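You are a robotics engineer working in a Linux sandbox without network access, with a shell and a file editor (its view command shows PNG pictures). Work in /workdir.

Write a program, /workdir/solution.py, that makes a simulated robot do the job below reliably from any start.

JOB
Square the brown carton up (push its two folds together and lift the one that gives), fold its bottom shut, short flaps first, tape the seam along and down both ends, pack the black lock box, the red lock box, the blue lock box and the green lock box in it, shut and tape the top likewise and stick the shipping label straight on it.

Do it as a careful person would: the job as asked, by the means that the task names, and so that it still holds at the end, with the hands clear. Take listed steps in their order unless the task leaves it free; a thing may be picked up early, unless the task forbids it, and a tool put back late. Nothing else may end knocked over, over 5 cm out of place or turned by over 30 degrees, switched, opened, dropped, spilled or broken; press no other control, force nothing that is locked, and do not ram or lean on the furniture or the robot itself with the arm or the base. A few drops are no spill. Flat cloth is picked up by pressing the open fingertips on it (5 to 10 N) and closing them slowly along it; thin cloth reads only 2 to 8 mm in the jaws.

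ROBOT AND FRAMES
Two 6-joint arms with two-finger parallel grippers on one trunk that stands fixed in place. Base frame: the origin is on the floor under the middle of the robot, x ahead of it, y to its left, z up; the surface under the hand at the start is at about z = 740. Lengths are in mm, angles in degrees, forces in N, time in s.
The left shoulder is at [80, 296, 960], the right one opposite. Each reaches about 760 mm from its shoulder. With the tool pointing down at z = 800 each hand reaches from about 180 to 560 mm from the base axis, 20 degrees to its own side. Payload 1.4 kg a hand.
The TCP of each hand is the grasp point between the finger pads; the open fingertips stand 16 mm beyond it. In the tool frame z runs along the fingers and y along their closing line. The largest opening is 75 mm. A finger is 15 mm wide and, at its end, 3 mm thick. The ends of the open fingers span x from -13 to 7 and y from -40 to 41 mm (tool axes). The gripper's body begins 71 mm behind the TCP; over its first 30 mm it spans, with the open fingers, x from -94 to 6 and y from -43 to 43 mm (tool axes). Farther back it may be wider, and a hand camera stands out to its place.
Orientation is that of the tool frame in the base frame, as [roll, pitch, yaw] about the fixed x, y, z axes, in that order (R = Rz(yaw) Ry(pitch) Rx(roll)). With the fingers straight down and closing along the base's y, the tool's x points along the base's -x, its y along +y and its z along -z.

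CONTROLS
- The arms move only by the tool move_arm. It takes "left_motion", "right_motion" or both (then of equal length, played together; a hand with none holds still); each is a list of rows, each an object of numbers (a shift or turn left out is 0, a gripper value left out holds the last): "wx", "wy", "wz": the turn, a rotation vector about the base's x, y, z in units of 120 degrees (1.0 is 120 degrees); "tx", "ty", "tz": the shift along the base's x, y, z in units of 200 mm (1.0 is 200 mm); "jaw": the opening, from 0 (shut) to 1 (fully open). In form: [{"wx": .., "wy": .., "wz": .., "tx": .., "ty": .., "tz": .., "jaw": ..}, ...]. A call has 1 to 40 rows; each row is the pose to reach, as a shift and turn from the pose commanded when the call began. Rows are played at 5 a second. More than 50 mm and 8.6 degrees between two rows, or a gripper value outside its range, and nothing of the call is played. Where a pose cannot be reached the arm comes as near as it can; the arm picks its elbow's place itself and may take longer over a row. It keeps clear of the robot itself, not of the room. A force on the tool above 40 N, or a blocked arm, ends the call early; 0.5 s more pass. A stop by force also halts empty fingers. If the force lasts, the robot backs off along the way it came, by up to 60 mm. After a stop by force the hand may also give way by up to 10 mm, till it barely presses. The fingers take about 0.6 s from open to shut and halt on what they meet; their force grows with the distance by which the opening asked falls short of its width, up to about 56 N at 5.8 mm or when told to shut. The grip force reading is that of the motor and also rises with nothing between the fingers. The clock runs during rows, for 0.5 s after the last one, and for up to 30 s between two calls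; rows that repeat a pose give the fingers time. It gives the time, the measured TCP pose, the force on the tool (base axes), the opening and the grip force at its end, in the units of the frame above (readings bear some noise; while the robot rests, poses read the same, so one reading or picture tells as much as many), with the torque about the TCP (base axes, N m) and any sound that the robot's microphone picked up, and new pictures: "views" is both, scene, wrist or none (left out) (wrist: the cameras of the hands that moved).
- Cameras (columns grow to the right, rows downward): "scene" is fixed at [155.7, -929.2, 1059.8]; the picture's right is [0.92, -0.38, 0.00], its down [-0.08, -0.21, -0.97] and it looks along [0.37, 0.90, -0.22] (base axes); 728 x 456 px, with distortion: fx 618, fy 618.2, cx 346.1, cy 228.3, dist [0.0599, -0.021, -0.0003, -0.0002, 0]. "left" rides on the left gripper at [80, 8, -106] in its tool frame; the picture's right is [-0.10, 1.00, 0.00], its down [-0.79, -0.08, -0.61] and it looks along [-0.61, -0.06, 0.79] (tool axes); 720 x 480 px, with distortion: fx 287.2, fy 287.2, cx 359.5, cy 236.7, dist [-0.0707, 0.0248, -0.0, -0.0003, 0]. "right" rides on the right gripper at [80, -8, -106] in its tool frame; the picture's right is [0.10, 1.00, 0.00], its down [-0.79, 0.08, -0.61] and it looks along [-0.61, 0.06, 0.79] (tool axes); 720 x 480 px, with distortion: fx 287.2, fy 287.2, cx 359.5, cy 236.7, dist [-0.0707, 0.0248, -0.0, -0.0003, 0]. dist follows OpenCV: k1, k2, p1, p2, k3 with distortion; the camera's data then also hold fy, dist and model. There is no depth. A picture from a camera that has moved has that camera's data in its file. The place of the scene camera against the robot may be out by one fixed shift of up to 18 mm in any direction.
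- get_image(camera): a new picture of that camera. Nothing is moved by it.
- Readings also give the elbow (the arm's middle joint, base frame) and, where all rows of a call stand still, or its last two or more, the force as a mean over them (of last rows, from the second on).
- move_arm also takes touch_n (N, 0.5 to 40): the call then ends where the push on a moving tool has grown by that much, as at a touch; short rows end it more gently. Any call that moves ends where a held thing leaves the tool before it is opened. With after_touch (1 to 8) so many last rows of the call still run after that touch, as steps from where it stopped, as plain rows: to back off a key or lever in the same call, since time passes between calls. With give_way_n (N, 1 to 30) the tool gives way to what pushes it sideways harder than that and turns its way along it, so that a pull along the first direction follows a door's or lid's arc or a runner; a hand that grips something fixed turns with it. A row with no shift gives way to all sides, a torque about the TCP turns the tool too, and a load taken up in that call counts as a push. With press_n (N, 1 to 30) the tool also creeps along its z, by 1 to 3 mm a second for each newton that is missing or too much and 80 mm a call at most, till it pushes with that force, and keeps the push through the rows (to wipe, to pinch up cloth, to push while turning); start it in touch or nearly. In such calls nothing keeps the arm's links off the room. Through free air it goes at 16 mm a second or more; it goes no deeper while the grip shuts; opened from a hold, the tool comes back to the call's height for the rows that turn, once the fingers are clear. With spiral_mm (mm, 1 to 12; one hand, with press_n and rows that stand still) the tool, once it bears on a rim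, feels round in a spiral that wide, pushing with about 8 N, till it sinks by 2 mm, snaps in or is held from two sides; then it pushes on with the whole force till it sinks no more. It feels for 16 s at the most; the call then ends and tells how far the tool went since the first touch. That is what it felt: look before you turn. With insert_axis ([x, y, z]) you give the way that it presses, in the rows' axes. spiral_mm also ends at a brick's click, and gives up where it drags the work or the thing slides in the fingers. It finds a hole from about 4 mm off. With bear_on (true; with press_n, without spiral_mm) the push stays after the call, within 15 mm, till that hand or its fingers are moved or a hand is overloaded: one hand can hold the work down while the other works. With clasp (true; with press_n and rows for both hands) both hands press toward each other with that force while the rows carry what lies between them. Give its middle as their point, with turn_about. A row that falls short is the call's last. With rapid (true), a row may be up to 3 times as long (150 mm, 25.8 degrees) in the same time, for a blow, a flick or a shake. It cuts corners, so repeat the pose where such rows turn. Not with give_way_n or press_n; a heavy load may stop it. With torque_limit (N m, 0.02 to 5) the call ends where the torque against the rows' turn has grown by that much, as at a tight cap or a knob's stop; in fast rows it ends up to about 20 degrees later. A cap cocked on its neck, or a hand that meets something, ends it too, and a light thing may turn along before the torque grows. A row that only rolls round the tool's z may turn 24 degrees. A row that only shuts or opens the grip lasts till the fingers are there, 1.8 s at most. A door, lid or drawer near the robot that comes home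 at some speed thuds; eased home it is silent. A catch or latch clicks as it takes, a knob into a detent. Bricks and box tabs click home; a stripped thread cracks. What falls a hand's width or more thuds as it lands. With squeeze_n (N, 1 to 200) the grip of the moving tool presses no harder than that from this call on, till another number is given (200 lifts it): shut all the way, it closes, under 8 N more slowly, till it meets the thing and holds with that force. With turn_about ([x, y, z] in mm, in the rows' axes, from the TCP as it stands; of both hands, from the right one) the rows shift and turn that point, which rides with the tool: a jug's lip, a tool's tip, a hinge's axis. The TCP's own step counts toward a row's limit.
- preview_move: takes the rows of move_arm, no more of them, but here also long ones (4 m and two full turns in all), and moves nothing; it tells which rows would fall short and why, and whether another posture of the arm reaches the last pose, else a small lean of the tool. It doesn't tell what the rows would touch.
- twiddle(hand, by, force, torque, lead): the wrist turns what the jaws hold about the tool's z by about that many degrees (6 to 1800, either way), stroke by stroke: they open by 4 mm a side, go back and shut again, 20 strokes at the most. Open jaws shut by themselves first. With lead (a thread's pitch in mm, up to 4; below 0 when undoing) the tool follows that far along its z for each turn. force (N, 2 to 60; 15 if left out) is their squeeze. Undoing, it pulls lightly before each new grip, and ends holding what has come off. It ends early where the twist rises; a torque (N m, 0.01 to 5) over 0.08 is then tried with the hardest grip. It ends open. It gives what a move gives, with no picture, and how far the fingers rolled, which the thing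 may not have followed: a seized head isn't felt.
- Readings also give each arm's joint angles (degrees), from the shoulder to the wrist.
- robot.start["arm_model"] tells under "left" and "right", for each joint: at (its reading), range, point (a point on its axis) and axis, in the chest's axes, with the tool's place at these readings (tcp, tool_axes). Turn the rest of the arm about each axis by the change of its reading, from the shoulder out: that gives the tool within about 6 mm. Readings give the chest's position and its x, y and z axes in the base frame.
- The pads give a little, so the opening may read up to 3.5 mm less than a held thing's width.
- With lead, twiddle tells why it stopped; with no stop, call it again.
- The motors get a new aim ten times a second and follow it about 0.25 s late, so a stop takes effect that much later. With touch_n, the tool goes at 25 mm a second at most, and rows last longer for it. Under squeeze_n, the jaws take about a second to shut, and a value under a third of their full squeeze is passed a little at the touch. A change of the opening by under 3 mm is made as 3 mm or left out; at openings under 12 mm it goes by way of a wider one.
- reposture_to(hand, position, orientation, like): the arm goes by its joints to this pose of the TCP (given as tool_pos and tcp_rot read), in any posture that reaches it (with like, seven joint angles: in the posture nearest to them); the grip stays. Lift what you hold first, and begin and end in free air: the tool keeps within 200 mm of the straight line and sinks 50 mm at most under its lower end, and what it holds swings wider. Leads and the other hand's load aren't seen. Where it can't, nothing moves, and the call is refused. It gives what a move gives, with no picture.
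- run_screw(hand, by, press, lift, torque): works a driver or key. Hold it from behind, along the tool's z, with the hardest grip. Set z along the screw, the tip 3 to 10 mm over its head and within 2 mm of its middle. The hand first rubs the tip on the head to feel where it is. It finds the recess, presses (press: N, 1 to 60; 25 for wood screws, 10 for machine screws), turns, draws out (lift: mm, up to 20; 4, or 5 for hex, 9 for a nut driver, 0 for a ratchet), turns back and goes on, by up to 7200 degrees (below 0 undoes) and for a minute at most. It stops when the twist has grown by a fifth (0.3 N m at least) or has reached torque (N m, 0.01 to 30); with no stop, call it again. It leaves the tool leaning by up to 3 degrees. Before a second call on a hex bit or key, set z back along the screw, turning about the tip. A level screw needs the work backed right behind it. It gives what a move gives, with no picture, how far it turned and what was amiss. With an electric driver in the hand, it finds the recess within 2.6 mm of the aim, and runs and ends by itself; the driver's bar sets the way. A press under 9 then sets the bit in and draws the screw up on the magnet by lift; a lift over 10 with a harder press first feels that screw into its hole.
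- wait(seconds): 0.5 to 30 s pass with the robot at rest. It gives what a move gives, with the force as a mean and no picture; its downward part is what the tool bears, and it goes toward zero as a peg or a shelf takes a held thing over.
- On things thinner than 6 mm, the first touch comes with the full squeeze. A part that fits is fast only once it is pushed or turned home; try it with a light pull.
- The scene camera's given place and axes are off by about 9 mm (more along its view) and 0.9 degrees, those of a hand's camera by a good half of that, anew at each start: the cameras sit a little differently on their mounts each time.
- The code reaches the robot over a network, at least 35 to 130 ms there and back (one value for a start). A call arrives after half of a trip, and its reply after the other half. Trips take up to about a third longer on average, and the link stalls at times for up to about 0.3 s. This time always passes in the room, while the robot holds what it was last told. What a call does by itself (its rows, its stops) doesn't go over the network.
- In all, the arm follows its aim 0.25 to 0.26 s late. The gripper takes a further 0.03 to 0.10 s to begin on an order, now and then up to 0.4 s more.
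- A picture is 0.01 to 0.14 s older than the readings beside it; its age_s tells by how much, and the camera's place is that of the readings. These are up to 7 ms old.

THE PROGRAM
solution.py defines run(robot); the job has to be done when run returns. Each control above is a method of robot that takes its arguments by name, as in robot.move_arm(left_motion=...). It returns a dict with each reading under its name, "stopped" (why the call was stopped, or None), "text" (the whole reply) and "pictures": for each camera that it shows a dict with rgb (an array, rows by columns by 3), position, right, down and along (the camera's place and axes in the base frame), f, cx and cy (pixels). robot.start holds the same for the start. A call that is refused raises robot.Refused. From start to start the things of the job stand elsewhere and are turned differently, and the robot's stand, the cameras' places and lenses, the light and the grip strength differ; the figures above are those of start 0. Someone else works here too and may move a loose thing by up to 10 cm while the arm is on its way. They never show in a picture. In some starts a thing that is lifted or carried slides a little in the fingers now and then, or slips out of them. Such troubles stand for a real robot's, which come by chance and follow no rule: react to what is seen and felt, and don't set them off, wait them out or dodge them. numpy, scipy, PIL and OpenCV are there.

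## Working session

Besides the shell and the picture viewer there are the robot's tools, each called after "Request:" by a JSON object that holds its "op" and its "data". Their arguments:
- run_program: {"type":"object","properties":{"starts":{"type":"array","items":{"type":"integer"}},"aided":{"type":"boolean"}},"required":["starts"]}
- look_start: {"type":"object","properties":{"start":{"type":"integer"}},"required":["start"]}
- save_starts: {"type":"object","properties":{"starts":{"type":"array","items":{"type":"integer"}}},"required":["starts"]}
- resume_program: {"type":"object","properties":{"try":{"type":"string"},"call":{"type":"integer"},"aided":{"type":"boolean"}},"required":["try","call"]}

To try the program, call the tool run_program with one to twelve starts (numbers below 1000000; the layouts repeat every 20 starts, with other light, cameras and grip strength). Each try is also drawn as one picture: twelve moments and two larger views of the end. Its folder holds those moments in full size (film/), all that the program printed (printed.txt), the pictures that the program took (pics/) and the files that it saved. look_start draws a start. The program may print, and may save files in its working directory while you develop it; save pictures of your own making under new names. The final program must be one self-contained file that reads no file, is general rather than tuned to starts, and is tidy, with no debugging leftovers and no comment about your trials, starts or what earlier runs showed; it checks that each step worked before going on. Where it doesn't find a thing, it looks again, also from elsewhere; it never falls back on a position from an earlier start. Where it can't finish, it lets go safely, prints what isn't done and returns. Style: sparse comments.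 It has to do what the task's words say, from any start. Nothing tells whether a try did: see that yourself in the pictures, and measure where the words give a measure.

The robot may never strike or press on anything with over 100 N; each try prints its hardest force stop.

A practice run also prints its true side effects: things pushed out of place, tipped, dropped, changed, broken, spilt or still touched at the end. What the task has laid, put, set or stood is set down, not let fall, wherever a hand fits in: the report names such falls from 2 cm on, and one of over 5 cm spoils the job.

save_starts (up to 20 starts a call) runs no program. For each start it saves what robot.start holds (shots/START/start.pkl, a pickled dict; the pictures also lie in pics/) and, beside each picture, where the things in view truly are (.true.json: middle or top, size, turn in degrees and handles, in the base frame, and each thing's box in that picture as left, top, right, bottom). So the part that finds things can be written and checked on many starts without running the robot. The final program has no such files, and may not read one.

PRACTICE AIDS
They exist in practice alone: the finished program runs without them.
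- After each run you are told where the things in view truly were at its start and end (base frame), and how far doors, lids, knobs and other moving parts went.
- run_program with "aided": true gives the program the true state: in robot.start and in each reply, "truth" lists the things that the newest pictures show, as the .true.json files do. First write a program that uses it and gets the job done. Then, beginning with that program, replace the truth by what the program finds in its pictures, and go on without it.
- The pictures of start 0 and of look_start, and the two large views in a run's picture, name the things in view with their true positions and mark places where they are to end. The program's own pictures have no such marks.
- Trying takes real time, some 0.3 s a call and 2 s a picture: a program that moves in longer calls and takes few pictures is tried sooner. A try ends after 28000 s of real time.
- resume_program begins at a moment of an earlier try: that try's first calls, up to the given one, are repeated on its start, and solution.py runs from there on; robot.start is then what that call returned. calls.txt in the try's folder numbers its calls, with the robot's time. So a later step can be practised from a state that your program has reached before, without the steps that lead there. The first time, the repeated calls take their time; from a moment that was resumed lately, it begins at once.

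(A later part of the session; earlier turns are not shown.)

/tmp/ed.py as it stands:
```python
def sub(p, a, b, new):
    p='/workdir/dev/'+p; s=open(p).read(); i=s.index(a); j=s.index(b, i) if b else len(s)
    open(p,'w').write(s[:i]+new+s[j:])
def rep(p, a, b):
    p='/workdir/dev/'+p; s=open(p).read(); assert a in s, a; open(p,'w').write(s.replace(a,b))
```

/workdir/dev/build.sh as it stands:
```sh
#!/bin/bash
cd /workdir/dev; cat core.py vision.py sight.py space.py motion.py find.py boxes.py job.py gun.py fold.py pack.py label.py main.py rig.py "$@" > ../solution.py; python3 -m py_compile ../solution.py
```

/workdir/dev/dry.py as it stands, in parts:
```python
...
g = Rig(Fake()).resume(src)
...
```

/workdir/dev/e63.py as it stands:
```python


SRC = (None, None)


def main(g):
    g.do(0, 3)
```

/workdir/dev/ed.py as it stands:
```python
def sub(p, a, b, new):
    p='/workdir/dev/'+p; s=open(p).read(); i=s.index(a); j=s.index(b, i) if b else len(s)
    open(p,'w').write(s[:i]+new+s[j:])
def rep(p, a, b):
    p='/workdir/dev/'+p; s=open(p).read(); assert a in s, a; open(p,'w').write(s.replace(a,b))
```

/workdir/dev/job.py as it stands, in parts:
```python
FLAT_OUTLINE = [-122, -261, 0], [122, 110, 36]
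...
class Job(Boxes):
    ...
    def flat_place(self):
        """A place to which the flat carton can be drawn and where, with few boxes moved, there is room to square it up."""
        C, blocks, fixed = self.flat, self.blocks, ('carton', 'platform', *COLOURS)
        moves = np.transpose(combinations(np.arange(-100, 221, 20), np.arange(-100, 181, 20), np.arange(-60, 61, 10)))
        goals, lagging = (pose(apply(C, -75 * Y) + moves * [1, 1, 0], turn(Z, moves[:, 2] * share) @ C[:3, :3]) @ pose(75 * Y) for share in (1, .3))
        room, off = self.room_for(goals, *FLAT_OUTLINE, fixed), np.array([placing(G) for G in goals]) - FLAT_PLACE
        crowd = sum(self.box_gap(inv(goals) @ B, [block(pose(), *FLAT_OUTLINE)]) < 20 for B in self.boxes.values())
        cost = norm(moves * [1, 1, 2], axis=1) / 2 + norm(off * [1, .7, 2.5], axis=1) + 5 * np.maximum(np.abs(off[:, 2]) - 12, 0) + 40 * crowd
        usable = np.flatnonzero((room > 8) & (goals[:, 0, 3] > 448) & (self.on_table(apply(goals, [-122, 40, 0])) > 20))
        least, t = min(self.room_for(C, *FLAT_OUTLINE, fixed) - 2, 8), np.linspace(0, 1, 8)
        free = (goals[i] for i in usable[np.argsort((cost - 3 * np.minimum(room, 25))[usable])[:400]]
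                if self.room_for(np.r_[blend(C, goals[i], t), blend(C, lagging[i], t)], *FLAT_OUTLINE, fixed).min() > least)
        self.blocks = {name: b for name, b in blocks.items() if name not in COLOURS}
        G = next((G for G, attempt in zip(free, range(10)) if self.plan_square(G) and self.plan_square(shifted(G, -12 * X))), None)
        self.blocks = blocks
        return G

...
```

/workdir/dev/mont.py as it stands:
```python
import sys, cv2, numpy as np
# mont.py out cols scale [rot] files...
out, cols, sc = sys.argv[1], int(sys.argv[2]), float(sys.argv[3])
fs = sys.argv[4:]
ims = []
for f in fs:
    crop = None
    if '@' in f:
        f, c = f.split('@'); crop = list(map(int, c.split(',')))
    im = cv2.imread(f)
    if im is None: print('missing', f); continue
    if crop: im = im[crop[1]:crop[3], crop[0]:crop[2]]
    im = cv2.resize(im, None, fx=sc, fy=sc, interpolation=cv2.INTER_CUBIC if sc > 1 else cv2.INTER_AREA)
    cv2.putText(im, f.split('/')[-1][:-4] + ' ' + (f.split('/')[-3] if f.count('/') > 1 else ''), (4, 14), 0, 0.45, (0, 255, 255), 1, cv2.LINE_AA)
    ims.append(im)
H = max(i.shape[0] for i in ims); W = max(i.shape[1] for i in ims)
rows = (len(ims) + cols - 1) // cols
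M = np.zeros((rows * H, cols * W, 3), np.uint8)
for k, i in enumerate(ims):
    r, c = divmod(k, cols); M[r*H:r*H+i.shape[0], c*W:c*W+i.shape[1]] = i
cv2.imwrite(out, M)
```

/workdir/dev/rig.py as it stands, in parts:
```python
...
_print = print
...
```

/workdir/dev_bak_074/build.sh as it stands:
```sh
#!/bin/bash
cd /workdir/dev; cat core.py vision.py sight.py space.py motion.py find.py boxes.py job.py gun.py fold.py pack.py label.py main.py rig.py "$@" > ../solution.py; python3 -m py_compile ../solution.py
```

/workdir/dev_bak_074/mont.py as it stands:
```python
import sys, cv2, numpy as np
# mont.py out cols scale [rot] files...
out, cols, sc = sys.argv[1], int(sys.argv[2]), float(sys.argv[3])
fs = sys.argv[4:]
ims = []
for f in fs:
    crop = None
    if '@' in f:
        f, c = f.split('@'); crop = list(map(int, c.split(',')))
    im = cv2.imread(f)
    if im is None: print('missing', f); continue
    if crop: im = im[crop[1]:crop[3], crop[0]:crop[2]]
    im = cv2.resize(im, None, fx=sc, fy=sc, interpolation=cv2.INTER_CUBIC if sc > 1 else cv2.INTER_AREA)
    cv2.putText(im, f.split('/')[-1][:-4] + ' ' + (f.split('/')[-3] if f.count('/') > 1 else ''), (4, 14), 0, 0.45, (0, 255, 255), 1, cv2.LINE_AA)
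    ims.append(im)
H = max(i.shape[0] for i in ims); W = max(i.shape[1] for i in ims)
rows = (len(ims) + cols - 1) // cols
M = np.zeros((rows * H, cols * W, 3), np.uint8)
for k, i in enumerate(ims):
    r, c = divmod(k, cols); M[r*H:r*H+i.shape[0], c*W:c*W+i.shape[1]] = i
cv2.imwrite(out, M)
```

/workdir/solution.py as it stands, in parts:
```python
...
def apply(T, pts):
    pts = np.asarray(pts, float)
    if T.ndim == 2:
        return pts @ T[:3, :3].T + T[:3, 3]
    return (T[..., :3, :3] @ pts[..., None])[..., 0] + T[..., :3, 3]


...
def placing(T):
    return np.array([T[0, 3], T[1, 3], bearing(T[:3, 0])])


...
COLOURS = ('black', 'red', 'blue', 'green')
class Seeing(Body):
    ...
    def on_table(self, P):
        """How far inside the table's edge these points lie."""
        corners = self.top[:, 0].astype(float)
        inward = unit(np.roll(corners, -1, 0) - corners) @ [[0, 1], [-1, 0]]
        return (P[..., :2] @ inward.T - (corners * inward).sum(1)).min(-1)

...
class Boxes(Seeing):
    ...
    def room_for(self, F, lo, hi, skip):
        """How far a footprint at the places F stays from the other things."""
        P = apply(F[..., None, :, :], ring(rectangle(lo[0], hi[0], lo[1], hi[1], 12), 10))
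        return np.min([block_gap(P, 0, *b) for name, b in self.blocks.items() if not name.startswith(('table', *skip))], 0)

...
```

```bash
cd /workdir && cp dev/bak105/solution.py solution.py; awk '/^STEP 2/,0' runs/108_start348/out.txt | grep -vE "^#|MOVED" | sed -E 's/array//g; s/([0-9]+\.[0-9]{1})[0-9]+/\1/g; s/ +/ /g; s/\[\([^]]*\)\]//' | cut -c1-140 | head -60; p=runs/105_start348/pics; python3 dev/mont.py v/m.png 4 .45 $p/052_right.png $p/064_right.png $p/076_right.png $p/088_right.png $p/100_right.png $p/123_right.png $p/169_right.png $p/202_right.png
```

```text
STEP 2 squaring the carton up 43 136.5 39
square [ 353. -144. 28.5] -999 False 0 0 40
square [ 450.7 -134.9 -1.5] 47 ([0.5, 0.0, -0.8], 70) 13 3 40
square [ 438.7 -134.9 -1.5] -999 False 1 0 40
square [ 457.7 -135.7 8.5] 48 ([0.5, -0.1, -0.8], 70) 24 8 40
square [ 445.7 -135.7 8.5] 33 ([0.5, 0.1, -0.8], 70) 9 2 40
square [ 457.7 -135.7 8.5] 48 ([0.5, -0.1, -0.8], 70) 24 8 40
square [ 457.7 -135.7 8.5] 48 ([0.5, -0.1, -0.8], 70) 24 8 40
square [ 457.7 -135.7 8.5] 48 ([0.5, -0.1, -0.8], 70) 24 8 40
square [ 457.7 -135.7 8.5] 48 ([0.5, -0.1, -0.8], 70) 24 8 40
 flat fits [(([ 354., -145., 29.]), 0.9, 1921, 11.0)]
 found 44 brown carton [ 353.8 -144.6 28.6]  err [-1.2 0.7 0.6] 
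drag carton [ 353.8 -144.6 28.6] [ 457.7 -135.7 8.5] right 15.0 120 0 0 [ 0 -75 8]
 flat fits [(([ 436., -142., 19.]), 0.9, 2302, 11.0)]
 found 53 brown carton [ 436.2 -142.2 19. ]  err [-2.9 -3. 0.9] 
square [ 436.2 -142.2 19. ] -999 False 0 0 40
square [ 461.9 -138.2 -1. ] 49 ([0.5, -0.2, -0.7], 40) 32 14 40
square [ 449.9 -138.2 -1. ] 46 ([0.5, 0.1, -0.8], 70) 11 2 40
square [ 461.9 -138.2 -1. ] 49 ([0.5, -0.2, -0.7], 40) 32 14 40
square [ 461.9 -138.2 -1. ] 49 ([0.5, -0.2, -0.7], 40) 32 14 40
square [ 461.9 -138.2 -1. ] 49 ([0.5, -0.2, -0.7], 40) 32 14 40
square [ 461.9 -138.2 -1. ] 49 ([0.5, -0.2, -0.7], 40) 32 14 40
 flat fits [(([ 438., -142., 18.]), 0.9, 2097, 11.0)]
 found 54 brown carton [ 438.1 -141.7 18.4]  err [-0.9 -2.4 0.4] 
drag carton [ 438.1 -141.7 18.4] [ 461.9 -138.2 -1. ] right 15.0 120 0 0 [ 0 -75 8]
 flat fits [(([ 438., -141., 18.]), 0.9, 2293, 11.0)]
 found 63 brown carton [ 437.6 -141.5 18.1]  err [-2.4 -2.2 0.1] 
square [ 437.6 -141.5 18.1] -999 False 1 0 40
square [ 450.4 -138.5 8.1] 46 ([0.5, 0.0, -0.8], 70) 14 4 40
square [ 438.4 -138.5 8.1] -999 False 1 0 40
square [ 463.4 -137.8 -1.9] 49 ([0.5, -0.2, -0.7], 40) 39 16 40
square [ 451.4 -137.8 -1.9] 47 ([0.5, 0.0, -0.8], 70) 14 3 40
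square [ 463.4 -137.8 -1.9] 49 ([0.5, -0.2, -0.7], 40) 39 16 40
square [ 463.4 -137.8 -1.9] 49 ([0.5, -0.2, -0.7], 40) 39 16 40
square [ 463.4 -137.8 -1.9] 49 ([0.5, -0.2, -0.7], 40) 39 16 40
square [ 463.4 -137.8 -1.9] 49 ([0.5, -0.2, -0.7], 40) 39 16 40
 flat fits [(([ 439., -141., 18.]), 0.9, 2109, 11.0)]
 found 64 brown carton [ 439.3 -141. 17.5]  err [-0.7 -1.7 -0.5] 
drag carton [ 439.3 -141. 17.5] [ 463.4 -137.8 -1.9] right 15.0 120 0 0 [ 0 -75 8]
 flat fits [(([ 438., -142., 18.]), 0.9, 2314, 11.0)]
 found 73 brown carton [ 437.6 -141.7 17.8]  err [-2.4 -1.5 0.8] 
square [ 437.6 -141.7 17.8] -999 False 0 0 40
square [ 450.4 -138.8 7.8] 46 ([0.5, 0.0, -0.8], 70) 13 4 40
square [ 438.4 -138.8 7.8] -999 False 1 0 40
square [ 463.5 -138.2 -2.2] 49 ([0.5, -0.2, -0.7], 40) 39 16 40
square [ 451.5 -138.2 -2.2] 46 ([0.5, 0.0, -0.8], 70) 14 3 40
square [ 463.5 -138.2 -2.2] 49 ([0.5, -0.2, -0.7], 40) 39 16 40
square [ 463.5 -138.2 -2.2] 49 ([0.5, -0.2, -0.7], 40) 39 16 40
square [ 463.5 -138.2 -2.2] 49 ([0.5, -0.2, -0.7], 40) 39 16 40
square [ 463.5 -138.2 -2.2] 49 ([0.5, -0.2, -0.7], 40) 39 16 40
 flat fits [(([ 439., -142., 17.]), 0.9, 2091, 11.0)]
 found 74 brown carton [ 439.4 -141.7 17.3]  err [-0.6 -1.5 0.2] 
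drag carton [ 439.4 -141.7 17.3] [ 463.5 -138.2 -2.2] right 15.0 120 0 0 [ 0 -75 8]
 flat fits [(([ 438., -142., 18.]), 0.9, 2316, 11.0)]
 found 83 brown carton [ 437.9 -142. 17.5]  err [-3.1 -1.7 0.5] 
square [ 437.9 -142. 17.5] -999 False 1 0 40
square [ 450.7 -139.1 7.5] 46 ([0.5, 0.0, -0.8], 70) 15 4 40
square [ 438.7 -139.1 7.5] -999 False 1 0 40
square [ 463.8 -138.5 -2.5] 49 ([0.5, -0.2, -0.7], 40) 39 16 40
square [ 451.8 -138.5 -2.5] 46 ([0.5, 0.0, -0.8], 70) 15 4 40
```

View /workdir/v/m.png

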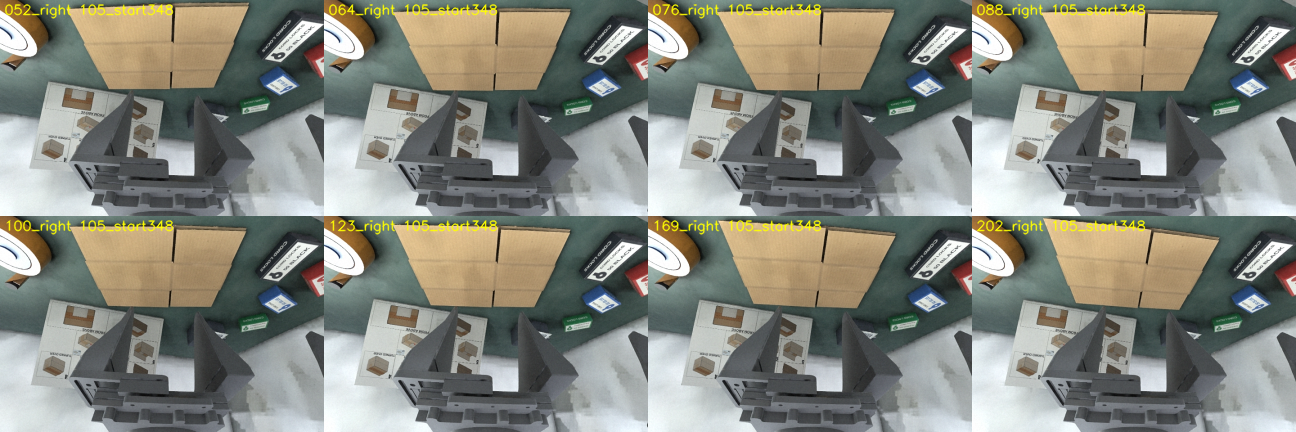

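```bash
cd /workdir && cat dev/dry.py | head -30; grep -E "^drag|found .* brown carton|Trouble" runs/108_start348/out.txt | sed -E 's/ +/ /g; s/\[\([^]]*\)\]//; s/err.*//' | cut -c1-110 | tail -14; cd dev && ./build.sh e63.py && cd .. && python3 dev/dry.py 108_start348 63 "
import pickle
log=pickle.load(open('/workdir/runs/108_start348/log2.pkl','rb'))
for l in log:
    if 45<=l['n']<=73:
        g.right.__dict__.update(l['arms']['right']); a=g.right
        _print(l['n'], 'tip',a.tip,'lag',a.lag,'push',a.push,'F',a.exerted(),'yaw',round(bearing(a.now[:3,1]),1),round(bearing(a.goal[:3,1]),1),'tiltY',round(np.degrees(np.arcsin(a.now[2,1])),1), a.width)
for n,b in g.blocks.items():
    if not n.startswith(('carton','table')): _print(n, round(float(block_gap(apply(g.flat, ring(rectangle(-122,122,-261,110,12),10)),0,*b)),1))
"; cp dev/bak105/solution.py solution.py
```

```text
# dry run against a perfect robot and perfect sight: dry.py run call [experiment code]
import os, sys
os.makedirs('/tmp/dry%d' % os.getpid(), exist_ok=True); os.chdir('/tmp/dry%d' % os.getpid())
open('out.txt','w').close()
exec(open('/workdir/solution.py').read())
src, n0 = sys.argv[1], int(sys.argv[2])
class Fake:
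    Refused = Exception
    def __init__(s):
        l = [l for l in pickle.load(open(f'/workdir/runs/{src}/log2.pkl','rb')) if l['n']==n0][0]; s.start = dict(l['reply']); s.r = dict(s.start)
    def move_arm(s, **a):
        r = dict(s.r); r.pop('pictures', None); r['truth'] = []
        for h in HANDS:
            if h+'_motion' in a:
                T = fk(h, g.arms[h].q)
                r[h+'_tool_pos'] = list(T[:3,3]); r[h+'_tcp_rot'] = list(Rotation.from_matrix(T[:3,:3]).as_euler('xyz', degrees=True))
                n = len(a[h+'_motion']); j = a[h+'_motion'][-1].get('jaw')
                if j is not None: r[h+'_gripper_width'] = 75*j or {20: 55, 200: 22, 15: 22}.get(a.get('squeeze_n'), 3 * ('squeeze_n' in a))
                if j == 0 and a.get('squeeze_n') == 200 and n > 8: r[h+'_gripper_width'] = 0
        r['time'] = round(r['time']+n*.2+.6,1); r['stopped']=None; r['heard']='rip' if g.carrying=='gun' else None
        s.r = r
        return r
class V:
    T = pose(); hide = lambda *a: 0; hand = 'right'
Seeing.seen = lambda s, *a: [V()]
def _find(self, name, target, spot, views=(), hands=HANDS, far=330., wide=None):
    if not views: self.watch(target, hands, far)
    if name == 'carton':
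        K = self.carton; return np.array([*K[:2, 3], bearing(K[:3, 1]) - 90, 0, *self.flaps.values()])
    if name == 'label' and self.carrying: return pose()
 found 134 brown carton [ 444.8 -142.1 13.9]  
drag carton [ 444.8 -142.1 13.9] [ 468.7 -140.3 -5.4] right 15.0 120 0 0 [ 0 -75 8]
 found 143 brown carton [ 443. -142.9 14.3]  
 found 144 brown carton [ 445.4 -142.4 13.6]  
drag carton [ 445.4 -142.4 13.6] [ 469. -141. -5.7] right 15.0 120 0 0 [ 0 -75 8]
 found 153 brown carton [ 443.1 -142.9 14. ]  
 found 154 brown carton [ 445.4 -142.9 13.5]  
drag carton [ 445.4 -142.9 13.5] [ 469.1 -141.1 -6. ] right 15.0 120 0 0 [ 0 -75 8]
 found 163 brown carton [ 444.5 -143. 13.5]  
 found 164 brown carton [ 446.3 -143. 13. ]  
drag carton [ 446.3 -143. 13. ] [ 457.4 -121. 3.5] right 15.0 120 0 0 [ 0 -75 8]
 found 175 brown carton [ 447.4 -130.9 13.9]  
 found 176 brown carton [ 450.3 -129.9 13.4]  
Trouble with squaring the carton up: the carton cannot be squared up
45 tip [ 245.7 -328.2  974.5] lag [ 0.  -1.8 -0.1] push [0. 0. 0.] F [-0.2 -0.4  0.5] yaw 90.0 90.0 tiltY 0.0 0.0
46 tip [ 389.2 -210.8  798.3] lag [ 0.5  0.3 -0.3] push [0. 0. 0.] F [ 0.2  0.  -0.5] yaw -149.9 -150.0 tiltY 0.3 70.3
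47 tip [ 389.2 -210.2  752.2] lag [ 0.5 -0.2 -1.2] push [0. 0. 0.] F [ 0.3 -0.1 -1. ] yaw -149.8 -150.0 tiltY 0.1 70.3
48 tip [ 389.3 -210.4  752. ] lag [ 0.5  0.  -4. ] push [ 0.  0. -8.] F [  0.6  -0.2 -10.8] yaw -149.8 -150.0 tiltY 0.1 70.0
49 tip [ 389.1 -210.5  752. ] lag [ 0.7  0.1 -4. ] push [ 2.  0. -8.] F [  2.8  -0.2 -11.2] yaw -149.9 -150.0 tiltY 0.2 70.0
50 tip [ 466.2 -206.9  752.2] lag [ 2.6 -3.  -4.2] push [ 2.  0. -8.] F [  2.6  -0.7 -10.8] yaw -169.3 -170.1 tiltY 0.2 70.0
51 tip [ 466.9 -210.6  752.3] lag [ 1.8  0.7 -4.3] push [0. 0. 0.] F [ 0.4 -0.1 -1.6] yaw -170.1 -170.1 tiltY 0.2 70.3
52 tip [ 467.3 -210.1  795. ] lag [1.5 0.2 3. ] push [0. 0. 0.] F [0.2 0.1 0.5] yaw -170.0 -170.1 tiltY 0.7 70.3
53 tip [ 367.7 -223.   959.6] lag [-0.9 -1.2  0.4] push [0. 0. 0.] F [-0.3 -0.2  0.6] yaw 102.5 102.4 tiltY -0.1 70.3
54 tip [ 359.5 -225.8  959.2] lag [-0.9 -1.3  0.8] push [0. 0. 0.] F [-0.3 -0.2  0.8] yaw 102.4 102.2 tiltY -0.1 70.3
55 tip [ 247.4 -329.7  974.3] lag [-1.6 -0.3  0.1] push [0. 0. 0.] F [-0.3 -0.1  0.4] yaw 90.1 90.0 tiltY -0.0 70.3
56 tip [ 461.4 -212.7  798.4] lag [ 0.3 -0.1 -0.4] push [0. 0. 0.] F [ 0.  -0.  -0.1] yaw -150.2 -150.0 tiltY -0.1 70.3
57 tip [ 461.7 -212.7  752. ] lag [ 0.  -0.2 -1. ] push [0. 0. 0.] F [-0.1 -0.1  0.1] yaw -149.8 -150.0 tiltY -0.3 70.3
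58 tip [ 461.5 -212.8  752.1] lag [ 0.3 -0.1 -4.1] push [ 0.  0. -8.] F [ 0.3 -0.2 -9.9] yaw -149.7 -150.0 tiltY -0.1 70.0
59 tip [ 460.3 -213.3  752.2] lag [ 1.4  0.4 -4.2] push [-1.9 -0.5 -8. ] F [ -1.5  -0.7 -10.7] yaw -149.5 -150.0 tiltY 0.3 70.0
60 tip [ 458.4 -207.7  752.5] lag [ 2.1 -5.5 -4.5] push [-1.9 -0.5 -8. ] F [ -1.2  -1.7 -11.7] yaw -168.1 -169.4 tiltY 0.4 70.3
61 tip [ 459.9 -208.7  752.3] lag [ 0.6 -4.4 -4.3] push [0. 0. 0.] F [ 0.8 -0.9 -3.5] yaw -168.8 -169.4 tiltY 0.1 70.3
62 tip [ 459.1 -211.1  794.2] lag [ 1.5 -2.1  3.8] push [0. 0. 0.] F [-0.1 -0.3  0.5] yaw -169.0 -169.4 tiltY 0.3 70.3
63 tip [ 358.4 -227.2  959.6] lag [0.2 0.2 0.4] push [0. 0. 0.] F [ 0.1  0.  -0.1] yaw 102.2 102.2 tiltY 0.0 70.3
64 tip [ 358.3 -227.3  959.5] lag [0.7 0.6 0.5] push [0. 0. 0.] F [0.1 0.1 0. ] yaw 102.2 102.3 tiltY 0.0 70.3
65 tip [ 246.2 -330.1  974.9] lag [-0.5  0.1 -0.4] push [0. 0. 0.] F [-0.  -0.  -0.3] yaw 90.0 90.0 tiltY 0.1 70.3
66 tip [ 462.9 -212.5  798.6] lag [-1.  -0.  -0.6] push [0. 0. 0.] F [-0.1  0.   0.3] yaw -149.9 -150.0 tiltY -0.3 70.3
67 tip [ 462.3 -212.3  751.9] lag [-0.4 -0.2 -0.9] push [0. 0. 0.] F [-0.1 -0.1 -0.4] yaw -149.7 -150.0 tiltY -0.2 70.3
68 tip [ 462.1 -212.1  752.1] lag [-0.2 -0.4 -4.1] push [ 0.  0. -8.] F [  0.4  -0.2 -10.3] yaw -149.6 -150.0 tiltY -0.1 70.0
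69 tip [ 461.2 -213.5  752.1] lag [ 0.7  1.  -4.1] push [-1.9 -0.6 -8. ] F [ -1.6  -0.6 -10.1] yaw -149.7 -150.0 tiltY 0.2 70.0
70 tip [ 457.9 -207.5  752.5] lag [ 3.  -5.2 -4.4] push [-1.9 -0.6 -8. ] F [ -1.   -1.7 -11.9] yaw -168.4 -169.4 tiltY 0.6 70.0
71 tip [ 459.4 -209.   752.4] lag [ 1.5 -3.7 -4.4] push [0. 0. 0.] F [ 0.8 -0.9 -3.4] yaw -168.8 -169.4 tiltY 0.3 70.3
72 tip [ 459.5 -210.3  795.9] lag [ 1.4 -2.5  2.1] push [0. 0. 0.] F [ 0.1 -0.4 -0.2] yaw -169.2 -169.4 tiltY 0.3 70.3
73 tip [ 358.  -227.1  959.2] lag [0.9 0.4 0.8] push [0. 0. 0.] F [-0.  -0.   0.4] yaw 102.2 102.3 tiltY 0.0 70.3
platform 172.2
trunk 342.4
left foot 383.2
right foot 265.9
wall 470.0
feeder 25.0
label 45.4
red 172.9
green 177.5
black 49.3
gun roll 79.6
gun handle 155.8
gun head 155.6
leaflet 67.2
blue 142.7
resumed 63 184.7
 end 184.7 1
```

```bash
cd /workdir && for f in runs/089*/out.txt runs/093*/out.txt runs/104*/out.txt runs/09[0-2]*/out.txt runs/08[5-8]*/out.txt; do n=$(grep -c "^drag carton" $f); [ "$n" -gt 0 ] && echo "$(basename $(dirname $f)) $n $(grep -B1 '^drag carton' $f | grep found | awk '{print $2}' | tr '\n' ' ')"; done > /tmp/drags.txt; cat /tmp/drags.txt; nproc
cd dev; cat > /tmp/p3.py <<'E'
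from ed import rep
rep('job.py', '''        usable = np.flatnonzero((room > 8) & (goals[:, 0, 3] > 448) & (self.on_table(apply(goals, [-122, 40, 0])) > 20))
''', '''        cost += 2 * np.maximum(456 - C[0, 3] - moves[:, 0], 0) + 30 * (moves[:, :2] == 0).all(1)  # it may not turn with the fingers
        usable = np.flatnonzero((room > 8) & (goals[:, 0, 3] > 448) & (self.on_table(apply(goals, [-122, 40, 0])) > 20))
''')
E
( echo "108_start348 1 44 54 154"; cat /tmp/drags.txt ) | while read r n cs; do for c in $cs; do echo $r $c; done; done | head -40 > /tmp/cases.txt
cat > /tmp/one.sh <<'E'
#!/bin/bash
cd /workdir; echo "$1 $2 $(python3 dev/dry.py $1 $2 "G=g.flat_place(); _print('@',placing(g.flat), None if G is None else (placing(G), round(float(g.room_for(G,*FLAT_OUTLINE,('carton','platform',*COLOURS))))))" | grep '^@' | sed -E 's/array//; s/ +/ /g')"
E
chmod +x /tmp/one.sh; ./build.sh e63.py; OMP_NUM_THREADS=1 xargs -P 4 -L1 /tmp/one.sh < /tmp/cases.txt | sort > /tmp/old.txt; PYTHONPATH=. python3 /tmp/p3.py; ./build.sh e63.py; OMP_NUM_THREADS=1 xargs -P 4 -L1 /tmp/one.sh < /tmp/cases.txt | sort > /tmp/new.txt; paste /tmp/old.txt <(sed -E 's/.*\] (\(|None)/-> \1/' /tmp/new.txt); cp bak105/solution.py ../solution.py
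```

```text
104_start322 1 28 
104_start328 2 28 38 
104_start332 1 18 
2
104_start322 28 @ [382. -90. 0.6] (([ 462. , -110. , 0.6]), 45)	-> (([ 462. , -110. , 0.6]), 45)
104_start328 28 @ [ 352.7 -144.6 28.7] (([ 463.4, -136.8, -11.3]), 43)	-> (([ 503.4, -136.8, -11.3]), 25)
104_start328 38 @ [ 441.9 -135.2 -1. ] (([ 461.9, -135.2, -1. ]), 22)	-> (([ 461.9, -135.2, -1. ]), 22)
104_start332 18 @ [411.5 -36.4 24.2] (([456.7, -50. , 4.2]), 33)	-> (([476.7, -50. , 4.2]), 32)
108_start348 154 @ [ 443.1 -142.9 14. ] (([ 469.1, -141.1, -6. ]), 38)	-> (([ 489.1, -141.1, -6. ]), 35)
108_start348 44 @ [ 353. -144. 28.5] (([ 457.7, -135.7, 8.5]), 25)	-> (([ 503.7, -136.4, -11.5]), 25)
108_start348 54 @ [ 436.2 -142.2 19. ] (([ 461.9, -138.2, -1. ]), 25)	-> (([ 481.9, -138.2, -1. ]), 24)
```

```bash
cd /workdir/dev && sed -i 's/np.maximum(456 - C\[0, 3\]/np.maximum(448 - C[0, 3]/' job.py && ./final.sh && diff bak105/solution.py ../solution.py | grep -c '^>' && mkdir -p bak109 && cp core.py vision.py sight.py space.py motion.py find.py boxes.py job.py gun.py fold.py pack.py label.py main.py ../solution.py bak109/ && grep -nE "# dev|open\(|pickle|truth" ../solution.py; python3 -m pyflakes ../solution.py 2>/dev/null | head
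```

```text
  2761  18877 145599 ../solution.py
21
```

Request:
{"op": "run_program", "data": {"starts": [349,351,354,355,356,357,358,360,361,362,368,372]}}

```text
start 349: the program ran to its end; ended at 1090 s after 498 calls; force stops 0; side effects: none; picture: runs/109_start349/film.png
truly, at the start (base frame, mm): brown carton middle [350.0, -153.0, 742.0], turned -64.0 degrees; black lock box middle [356.0, 72.0, 758.0], turned -152.0 degrees; brown carton inside top [314.0, -170.0, 818.0], turned -64.0 degrees; red lock box middle [376.0, 255.0, 758.0], turned -93.0 degrees; blue lock box middle [488.0, 93.0, 758.0], turned 171.0 degrees; green lock box middle [542.0, 217.0, 758.0], turned 120.0 degrees; shipping label middle [675.0, 123.0, 815.0], turned -112.0 degrees; brown carton left wall middle [334.0, -121.0, 748.0], turned to 2.0 degrees (shut 90.0, open 0.0); brown carton left bottom flap middle [263.0, -157.0, 748.0], turned to 0.0 degrees (shut 90.0, open 0.0); brown carton front bottom flap middle [275.0, -190.0, 742.0], turned to 0.0 degrees (shut 90.0, open 0.0); brown carton left top flap middle [406.0, -86.0, 748.0], turned to 0.0 degrees (shut 90.0, open 0.0); brown carton front top flap middle [425.0, -116.0, 742.0], turned to 0.0 degrees (shut 90.0, open 0.0); brown carton back wall middle [416.0, -287.0, 751.0], turned to 178.0 degrees (shut 90.0, open 0.0); brown carton back bottom flap middle [341.0, -324.0, 751.0], turned to 0.0 degrees (shut 90.0, open 0.0); brown carton back top flap middle [491.0, -250.0, 751.0], turned to 0.0 degrees (shut 90.0, open 0.0); brown carton right wall middle [432.0, -319.0, 744.0], turned to 2.0 degrees (shut 90.0, open 0.0)
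truly, at the end (base frame, mm): brown carton middle [477.0, -96.0, 787.0], turned -51.0 degrees; shipping label middle [398.0, -172.0, 835.0], turned -141.0 degrees; brown carton back top flap middle [388.0, -169.0, 833.0], turned to 90.2 degrees (shut 90.0, open 0.0); brown carton back wall middle [358.0, -193.0, 787.0], turned to 90.4 degrees (shut 90.0, open 0.0); brown carton right top flap middle [464.0, -202.0, 829.0], turned to 89.9 degrees (shut 90.0, open 0.0); brown carton left top flap middle [372.0, -87.0, 829.0], turned to 89.9 degrees (shut 90.0, open 0.0); brown carton back bottom flap middle [388.0, -169.0, 742.0], turned to 90.0 degrees (shut 90.0, open 0.0); brown carton front top flap middle [448.0, -120.0, 833.0], turned to 90.2 degrees (shut 90.0, open 0.0); brown carton right wall middle [488.0, -231.0, 787.0], turned to 89.6 degrees (shut 90.0, open 0.0); brown carton left wall middle [347.0, -57.0, 787.0], turned to 89.6 degrees (shut 90.0, open 0.0); blue tape gun middle [510.0, -456.0, 769.0], turned 15.0 degrees
truly, parts that move: brown carton left wall turns from 90 (shut) to 0 (open) degrees: 2 at the start, 2 to 90.7 on the way, 89.6 at the end; brown carton left bottom flap turns from 90 (shut) to 0 (open) degrees: 0 at the start, 0 to 117.2 on the way, 89.7 at the end; brown carton front bottom flap turns from 90 (shut) to 0 (open) degrees: 0 at the start, -4.9 to 90.3 on the way, 90 at the end; brown carton left top flap turns from 90 (shut) to 0 (open) degrees: 0 at the start, 0 to 117.7 on the way, 89.9 at the end; brown carton front top flap turns from 90 (shut) to 0 (open) degrees: 0 at the start, -16.3 to 90.3 on the way, 90.2 at the end; brown carton back wall turns from 90 (shut) to 0 (open) degrees: 178 at the start, 45.7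 to 178 on the way, 90.4 at the end; brown carton back bottom flap turns from 90 (shut) to 0 (open) degrees: 0 at the start, -15.7 to 90.3 on the way, 90 at the end; brown carton back top flap turns from 90 (shut) to 0 (open) degrees: 0 at the start, -0.5 to 90.3 on the way, 90.2 at the end

start 351: the program ran to its end; ended at 1083 s after 386 calls; force stops 0; side effects: none; picture: runs/109_start351/film.png
truly, at the start (base frame, mm): brown carton middle [377.0, -212.0, 742.0], turned -144.0 degrees; black lock box middle [431.0, 20.0, 758.0], turned 5.0 degrees; brown carton inside top [354.0, -181.0, 818.0], turned -144.0 degrees; red lock box middle [532.0, 108.0, 758.0], turned -102.0 degrees; blue lock box middle [521.0, -86.0, 758.0], turned -52.0 degrees; green lock box middle [702.0, 43.0, 758.0], turned 33.0 degrees; shipping label middle [709.0, -85.0, 815.0], turned -144.0 degrees; brown carton left wall middle [405.0, -192.0, 748.0], turned to 2.0 degrees (shut 90.0, open 0.0); brown carton front bottom flap middle [327.0, -145.0, 742.0], turned to 0.0 degrees (shut 90.0, open 0.0); brown carton left bottom flap middle [358.0, -127.0, 748.0], turned to 0.0 degrees (shut 90.0, open 0.0); brown carton back wall middle [256.0, -301.0, 751.0], turned to 178.0 degrees (shut 90.0, open 0.0); brown carton back bottom flap middle [207.0, -234.0, 751.0], turned to 0.0 degrees (shut 90.0, open 0.0); brown carton front top flap middle [427.0, -280.0, 742.0], turned to 0.0 degrees (shut 90.0, open 0.0); brown carton left top flap middle [453.0, -256.0, 748.0], turned to 0.0 degrees (shut 90.0, open 0.0); brown carton back top flap middle [306.0, -369.0, 751.0], turned to 0.0 degrees (shut 90.0, open 0.0); brown carton right bottom flap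 middle [181.0, -257.0, 744.0], turned to -0.0 degrees (shut 90.0, open 0.0)
truly, at the end (base frame, mm): brown carton middle [466.0, -69.0, 787.0], turned -50.0 degrees; black lock box middle [337.0, -107.0, 765.0], turned -50.0 degrees; brown carton inside top [407.0, -118.0, 748.0], turned -50.0 degrees; red lock box middle [165.0, -336.0, 758.0], turned 103.0 degrees; blue lock box middle [582.0, 241.0, 758.0], turned -1.0 degrees; green lock box middle [662.0, -5.0, 758.0], turned 31.0 degrees; shipping label middle [709.0, -85.0, 815.0], turned -144.0 degrees; brown carton back top flap middle [349.0, -167.0, 871.0], turned to 1.2 degrees (shut 90.0, open 0.0); brown carton back wall middle [349.0, -168.0, 787.0], turned to 90.4 degrees (shut 90.0, open 0.0); brown carton right top flap middle [479.0, -204.0, 867.0], turned to -0.0 degrees (shut 90.0, open 0.0); blue tape gun middle [134.0, -540.0, 769.0], turned -13.0 degrees; brown carton left top flap middle [336.0, -32.0, 867.0], turned to 0.3 degrees (shut 90.0, open 0.0); brown carton right wall middle [479.0, -204.0, 787.0], turned to 89.6 degrees (shut 90.0, open 0.0); brown carton back bottom flap middle [378.0, -143.0, 742.0], turned to 90.2 degrees (shut 90.0, open 0.0); carton leaflet middle [544.0, -434.0, 873.0], turned -153.0 degrees; brown carton right bottom flap middle [454.0, -175.0, 746.0], turned to 89.9 degrees (shut 90.0, open 0.0)
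truly, parts that move: brown carton left wall turns from 90 (shut) to 0 (open) degrees: 2 at the start, 2 to 90.3 on the way, 89.6 at the end; brown carton front bottom flap turns from 90 (shut) to 0 (open) degrees: 0 at the start, -5.3 to 90.3 on the way, 90.2 at the end; brown carton left bottom flap turns from 90 (shut) to 0 (open) degrees: 0 at the start, 0 to 120.1 on the way, 89.9 at the end; brown carton back wall turns from 90 (shut) to 0 (open) degrees: 178 at the start, 45.8 to 178 on the way, 90.4 at the end; brown carton back bottom flap turns from 90 (shut) to 0 (open) degrees: 0 at the start, -12.5 to 90.3 on the way, 90.2 at the end; brown carton front top flap turns from 90 (shut) to 0 (open) degrees: 0 at the start, -14.6 to 1.4 on the way, -0.1 at the end; brown carton left top flap turns from 90 (shut) to 0 (open) degrees: 0 at the start, 0 to 0.4 on the way, 0.3 at the end; brown carton back top flap turns from 90 (shut) to 0 (open) degrees: 0 at the start, 0 to 1.6 on the way, 1.2 at the end
Trouble with squaring the carton up: stopped in row 4 (left hand): the held thing left the tool; the commanded pose is now the measured one
Trouble with packing the boxes: the red box cannot be found
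Trouble with packing the boxes: the red box cannot be found
Trouble with packing the boxes: the red box cannot be found
Trouble with packing the boxes: the red box cannot be found
Trouble with packing the boxes: the red box cannot be found
Not done: packing the boxes, folding and taping the top, labelling, putting the tape gun back, clearing the hands

start 354: the program ran to its end; ended at 1075 s after 487 calls; force stops 0; side effects: none; picture: runs/109_start354/film.png
truly, at the start (base frame, mm): brown carton middle [326.0, -115.0, 742.0], turned -80.0 degrees; black lock box middle [311.0, 66.0, 758.0], turned 10.0 degrees; brown carton inside top [287.0, -121.0, 818.0], turned -80.0 degrees; red lock box middle [326.0, 274.0, 758.0], turned 41.0 degrees; blue lock box middle [462.0, 65.0, 758.0], turned -7.0 degrees; green lock box middle [477.0, 172.0, 758.0], turned -21.0 degrees; shipping label middle [651.0, 146.0, 815.0], turned -67.0 degrees; brown carton left wall middle [320.0, -80.0, 748.0], turned to 2.0 degrees (shut 90.0, open 0.0); brown carton left bottom flap middle [241.0, -94.0, 748.0], turned to 0.0 degrees (shut 90.0, open 0.0); brown carton front bottom flap middle [243.0, -129.0, 742.0], turned to 0.0 degrees (shut 90.0, open 0.0); brown carton left top flap middle [399.0, -66.0, 748.0], turned to 0.0 degrees (shut 90.0, open 0.0); brown carton front top flap middle [408.0, -100.0, 742.0], turned to 0.0 degrees (shut 90.0, open 0.0); brown carton back wall middle [351.0, -262.0, 751.0], turned to 178.0 degrees (shut 90.0, open 0.0); brown carton back bottom flap middle [269.0, -277.0, 751.0], turned to 0.0 degrees (shut 90.0, open 0.0); brown carton back top flap middle [434.0, -248.0, 751.0], turned to 0.0 degrees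 (shut 90.0, open 0.0); brown carton right wall middle [357.0, -297.0, 744.0], turned to 2.0 degrees (shut 90.0, open 0.0)
truly, at the end (base frame, mm): brown carton middle [463.0, -96.0, 787.0], turned -51.0 degrees; shipping label middle [385.0, -169.0, 835.0], turned -141.0 degrees; brown carton back top flap middle [373.0, -168.0, 833.0], turned to 90.2 degrees (shut 90.0, open 0.0); brown carton back wall middle [343.0, -192.0, 787.0], turned to 90.4 degrees (shut 90.0, open 0.0); brown carton right top flap middle [449.0, -202.0, 829.0], turned to 89.9 degrees (shut 90.0, open 0.0); brown carton left top flap middle [357.0, -86.0, 829.0], turned to 89.9 degrees (shut 90.0, open 0.0); brown carton right wall middle [473.0, -231.0, 787.0], turned to 89.6 degrees (shut 90.0, open 0.0); brown carton back bottom flap middle [373.0, -168.0, 742.0], turned to 90.0 degrees (shut 90.0, open 0.0); brown carton front top flap middle [433.0, -120.0, 833.0], turned to 90.2 degrees (shut 90.0, open 0.0); brown carton left wall middle [333.0, -56.0, 787.0], turned to 89.6 degrees (shut 90.0, open 0.0); blue tape gun middle [465.0, -518.0, 769.0], turned 1.0 degrees
truly, parts that move: brown carton left wall turns from 90 (shut) to 0 (open) degrees: 2 at the start, 2 to 91.9 on the way, 89.6 at the end; brown carton left bottom flap turns from 90 (shut) to 0 (open) degrees: 0 at the start, 0 to 122.6 on the way, 89.7 at the end; brown carton front bottom flap turns from 90 (shut) to 0 (open) degrees: 0 at the start, 0 to 90.3 on the way, 90 at the end; brown carton left top flap turns from 90 (shut) to 0 (open) degrees: 0 at the start, 0 to 120.6 on the way, 89.9 at the end; brown carton front top flap turns from 90 (shut) to 0 (open) degrees: 0 at the start, -16.2 to 90.3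 on the way, 90.2 at the end; brown carton back wall turns from 90 (shut) to 0 (open) degrees: 178 at the start, 45 to 178 on the way, 90.4 at the end; brown carton back bottom flap turns from 90 (shut) to 0 (open) degrees: 0 at the start, -15.1 to 90.3 on the way, 90 at the end; brown carton back top flap turns from 90 (shut) to 0 (open) degrees: 0 at the start, -1 to 90.3 on the way, 90.2 at the end

start 355: the program ran to its end; ended at 1120 s after 495 calls; force stops 0; side effects: none; picture: runs/109_start355/film.png
truly, at the start (base frame, mm): brown carton middle [423.0, -126.0, 742.0], turned -96.0 degrees; black lock box middle [404.0, 83.0, 758.0], turned 138.0 degrees; brown carton inside top [384.0, -122.0, 818.0], turned -96.0 degrees; red lock box middle [397.0, 272.0, 758.0], turned -144.0 degrees; blue lock box middle [534.0, 112.0, 758.0], turned 136.0 degrees; green lock box middle [583.0, 235.0, 758.0], turned -87.0 degrees; shipping label middle [669.0, 205.0, 815.0], turned -83.0 degrees; brown carton left bottom flap middle [347.0, -82.0, 748.0], turned to 0.0 degrees (shut 90.0, open 0.0); brown carton front bottom flap middle [340.0, -117.0, 742.0], turned to 0.0 degrees (shut 90.0, open 0.0); brown carton left wall middle [427.0, -91.0, 748.0], turned to 2.0 degrees (shut 90.0, open 0.0); brown carton back bottom flap middle [324.0, -266.0, 751.0], turned to 0.0 degrees (shut 90.0, open 0.0); brown carton right bottom flap middle [324.0, -301.0, 744.0], turned to -0.0 degrees (shut 90.0, open 0.0); brown carton left top flap middle [506.0, -100.0, 748.0], turned to 0.0 degrees (shut 90.0, open 0.0); brown carton back wall middle [407.0, -275.0, 751.0], turned to 178.0 degrees (shut 90.0, open 0.0); brown carton front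 top flap middle [506.0, -135.0, 742.0], turned to 0.0 degrees (shut 90.0, open 0.0); brown carton right wall middle [403.0, -310.0, 744.0], turned to 2.0 degrees (shut 90.0, open 0.0)
truly, at the end (base frame, mm): brown carton middle [492.0, -92.0, 787.0], turned -51.0 degrees; shipping label middle [415.0, -167.0, 835.0], turned -140.0 degrees; brown carton back top flap middle [403.0, -166.0, 833.0], turned to 90.2 degrees (shut 90.0, open 0.0); brown carton back wall middle [373.0, -190.0, 787.0], turned to 90.2 degrees (shut 90.0, open 0.0); brown carton right top flap middle [479.0, -198.0, 829.0], turned to 89.9 degrees (shut 90.0, open 0.0); brown carton left top flap middle [386.0, -84.0, 829.0], turned to 89.9 degrees (shut 90.0, open 0.0); brown carton back bottom flap middle [403.0, -166.0, 742.0], turned to 90.0 degrees (shut 90.0, open 0.0); brown carton front top flap middle [463.0, -117.0, 833.0], turned to 90.2 degrees (shut 90.0, open 0.0); brown carton right wall middle [503.0, -228.0, 787.0], turned to 89.8 degrees (shut 90.0, open 0.0); brown carton left wall middle [362.0, -54.0, 787.0], turned to 89.8 degrees (shut 90.0, open 0.0); blue tape gun middle [518.0, -543.0, 769.0], turned 14.0 degrees
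truly, parts that move: brown carton left bottom flap turns from 90 (shut) to 0 (open) degrees: 0 at the start, 0 to 119.2 on the way, 89.7 at the end; brown carton front bottom flap turns from 90 (shut) to 0 (open) degrees: 0 at the start, -2.3 to 90.3 on the way, 90 at the end; brown carton left wall turns from 90 (shut) to 0 (open) degrees: 2 at the start, 2 to 90.8 on the way, 89.8 at the end; brown carton back bottom flap turns from 90 (shut) to 0 (open) degrees: 0 at the start, -14.1 to 90.3 on the way, 90 at the end; brown carton right bottom flap turns from 90 (shut) to 0 (open) degrees: -0 at the start, -0 to 121.5 on the way, 89.7 at the end; brown carton left top flap turns from 90 (shut) to 0 (open) degrees: 0 at the start, 0 to 117.9 on the way, 89.9 at the end; brown carton back wall turns from 90 (shut) to 0 (open) degrees: 178 at the start, 45.6 to 178 on the way, 90.2 at the end; brown carton front top flap turns from 90 (shut) to 0 (open) degrees: 0 at the start, -15.8 to 90.3 on the way, 90.2 at the end

start 356: the program ran to its end; ended at 1304 s after 556 calls; force stops 0; side effects: none; picture: runs/109_start356/film.png
truly, at the start (base frame, mm): brown carton middle [283.0, -119.0, 742.0], turned -82.0 degrees; black lock box middle [450.0, 105.0, 758.0], turned -17.0 degrees; brown carton inside top [244.0, -125.0, 818.0], turned -82.0 degrees; red lock box middle [338.0, 258.0, 758.0], turned 2.0 degrees; blue lock box middle [576.0, -11.0, 758.0], turned -156.0 degrees; green lock box middle [289.0, 87.0, 758.0], turned -9.0 degrees; shipping label middle [461.0, 264.0, 815.0], turned -117.0 degrees; brown carton left top flap middle [358.0, -74.0, 748.0], turned to 0.0 degrees (shut 90.0, open 0.0); brown carton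 left wall middle [279.0, -85.0, 748.0], turned to 2.0 degrees (shut 90.0, open 0.0); brown carton front top flap middle [366.0, -108.0, 742.0], turned to 0.0 degrees (shut 90.0, open 0.0); brown carton left bottom flap middle [199.0, -95.0, 748.0], turned to 0.0 degrees (shut 90.0, open 0.0); brown carton front bottom flap middle [200.0, -131.0, 742.0], turned to 0.0 degrees (shut 90.0, open 0.0); brown carton back top flap middle [386.0, -257.0, 751.0], turned to 0.0 degrees (shut 90.0, open 0.0); brown carton back wall middle [303.0, -268.0, 751.0], turned to 178.0 degrees (shut 90.0, open 0.0); label feeder middle [484.0, 253.0, 777.0], turned -117.0 degrees; brown carton back bottom flap middle [220.0, -279.0, 751.0], turned to 0.0 degrees (shut 90.0, open 0.0)
truly, at the end (base frame, mm): brown carton middle [481.0, -98.0, 787.0], turned -50.0 degrees; shipping label middle [405.0, -176.0, 835.0], turned -140.0 degrees; brown carton back top flap middle [392.0, -172.0, 833.0], turned to 90.2 degrees (shut 90.0, open 0.0); brown carton back wall middle [363.0, -197.0, 787.0], turned to 90.4 degrees (shut 90.0, open 0.0); blue tape gun middle [389.0, -467.0, 769.0], turned 14.0 degrees; brown carton right top flap middle [468.0, -204.0, 829.0], turned to 89.9 degrees (shut 90.0, open 0.0); brown carton left top flap middle [375.0, -90.0, 829.0], turned to 89.9 degrees (shut 90.0, open 0.0); brown carton back bottom flap middle [392.0, -172.0, 742.0], turned to 90.0 degrees (shut 90.0, open 0.0); brown carton front top flap middle [451.0, -122.0, 833.0], turned to 90.2 degrees (shut 90.0, open 0.0); label feeder middle [484.0, 253.0, 777.0], turned -117.0 degrees; brown carton right wall middle [493.0, -234.0, 787.0], turned to 89.6 degrees (shut 90.0, open 0.0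); brown carton left wall middle [350.0, -61.0, 787.0], turned to 89.6 degrees (shut 90.0, open 0.0)
truly, parts that move: brown carton left top flap turns from 90 (shut) to 0 (open) degrees: 0 at the start, 0 to 119.9 on the way, 89.9 at the end; brown carton left wall turns from 90 (shut) to 0 (open) degrees: 2 at the start, 2 to 135 on the way, 89.6 at the end; brown carton front top flap turns from 90 (shut) to 0 (open) degrees: 0 at the start, -16.1 to 90.3 on the way, 90.2 at the end; brown carton left bottom flap turns from 90 (shut) to 0 (open) degrees: 0 at the start, 0 to 118.1 on the way, 89.7 at the end; brown carton front bottom flap turns from 90 (shut) to 0 (open) degrees: 0 at the start, 0 to 90.3 on the way, 90.2 at the end; brown carton back top flap turns from 90 (shut) to 0 (open) degrees: 0 at the start, -1.1 to 90.3 on the way, 90.2 at the end; brown carton back wall turns from 90 (shut) to 0 (open) degrees: 178 at the start, 45 to 178 on the way, 90.4 at the end; brown carton back bottom flap turns from 90 (shut) to 0 (open) degrees: 0 at the start, -14.2 to 90.3 on the way, 90 at the end
Trouble with packing the boxes: the red box cannot be packed
Trouble with folding and taping the top: stopped in row 7 (right hand): the held thing left the tool; the commanded pose is now the measured one
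Trouble with putting the tape gun back: an arm fell short of its aim

start 357: the program ran to its end; ended at 1102 s after 494 calls; force stops 0; side effects: none; picture: runs/109_start357/film.png
truly, at the start (base frame, mm): brown carton middle [409.0, -91.0, 742.0], turned -93.0 degrees; black lock box middle [443.0, 103.0, 758.0], turned 25.0 degrees; brown carton inside top [370.0, -89.0, 818.0], turned -93.0 degrees; red lock box middle [301.0, 187.0, 758.0], turned 164.0 degrees; blue lock box middle [656.0, -24.0, 758.0], turned -93.0 degrees; green lock box middle [470.0, 205.0, 758.0], turned -12.0 degrees; shipping label middle [640.0, 121.0, 815.0], turned -82.0 degrees; brown carton front bottom flap middle [325.0, -87.0, 742.0], turned to 0.0 degrees (shut 90.0, open 0.0); brown carton left bottom flap middle [331.0, -52.0, 748.0], turned to 0.0 degrees (shut 90.0, open 0.0); brown carton left wall middle [411.0, -56.0, 748.0], turned to 2.0 degrees (shut 90.0, open 0.0); brown carton back bottom flap middle [317.0, -236.0, 751.0], turned to 0.0 degrees (shut 90.0, open 0.0); brown carton back wall middle [401.0, -241.0, 751.0], turned to 178.0 degrees (shut 90.0, open 0.0); brown carton right bottom flap middle [319.0, -272.0, 744.0], turned to -0.0 degrees (shut 90.0, open 0.0); brown carton left top flap middle [491.0, -61.0, 748.0], turned to 0.0 degrees (shut 90.0, open 0.0); brown carton front top flap middle [493.0, -96.0, 742.0], turned to 0.0 degrees (shut 90.0, open 0.0); brown carton right wall middle [399.0, -276.0, 744.0], turned to 2.0 degrees (shut 90.0, open 0.0)
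truly, at the end (base frame, mm): brown carton middle [477.0, -94.0, 787.0], turned -49.0 degrees; shipping label middle [401.0, -170.0, 835.0], turned -139.0 degrees; brown carton back top flap middle [389.0, -169.0, 833.0], turned to 90.2 degrees (shut 90.0, open 0.0); brown carton back wall middle [360.0, -194.0, 787.0], turned to 90.2 degrees (shut 90.0, open 0.0); brown carton right top flap middle [467.0, -200.0, 829.0], turned to 89.9 degrees (shut 90.0, open 0.0); brown carton left top flap middle [371.0, -88.0, 829.0], turned to 89.9 degrees (shut 90.0, open 0.0); brown carton back bottom flap middle [389.0, -169.0, 742.0], turned to 90.0 degrees (shut 90.0, open 0.0); brown carton front top flap middle [448.0, -118.0, 833.0], turned to 90.2 degrees (shut 90.0, open 0.0); brown carton right wall middle [491.0, -229.0, 787.0], turned to 89.8 degrees (shut 90.0, open 0.0); brown carton left wall middle [346.0, -59.0, 787.0], turned to 89.8 degrees (shut 90.0, open 0.0); blue tape gun middle [481.0, -466.0, 769.0], turned 10.0 degrees
truly, parts that move: brown carton front bottom flap turns from 90 (shut) to 0 (open) degrees: 0 at the start, -0.1 to 90.3 on the way, 90 at the end; brown carton left bottom flap turns from 90 (shut) to 0 (open) degrees: 0 at the start, 0 to 120.2 on the way, 89.7 at the end; brown carton left wall turns from 90 (shut) to 0 (open) degrees: 2 at the start, 2 to 91 on the way, 89.8 at the end; brown carton back bottom flap turns from 90 (shut) to 0 (open) degrees: 0 at the start, -14.2 to 90.3 on the way, 90 at the end; brown carton back wall turns from 90 (shut) to 0 (open) degrees: 178 at the start, 45.5 to 178 on the way, 90.2 at the end; brown carton right bottom flap turns from 90 (shut) to 0 (open) degrees: -0 at the start,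 -0 to 123.8 on the way, 89.7 at the end; brown carton left top flap turns from 90 (shut) to 0 (open) degrees: 0 at the start, 0 to 116.8 on the way, 89.9 at the end; brown carton front top flap turns from 90 (shut) to 0 (open) degrees: 0 at the start, -14.8 to 90.3 on the way, 90.2 at the end

start 358: the program ran to its end; ended at 1088 s after 499 calls; force stops 0; side effects: none; picture: runs/109_start358/film.png
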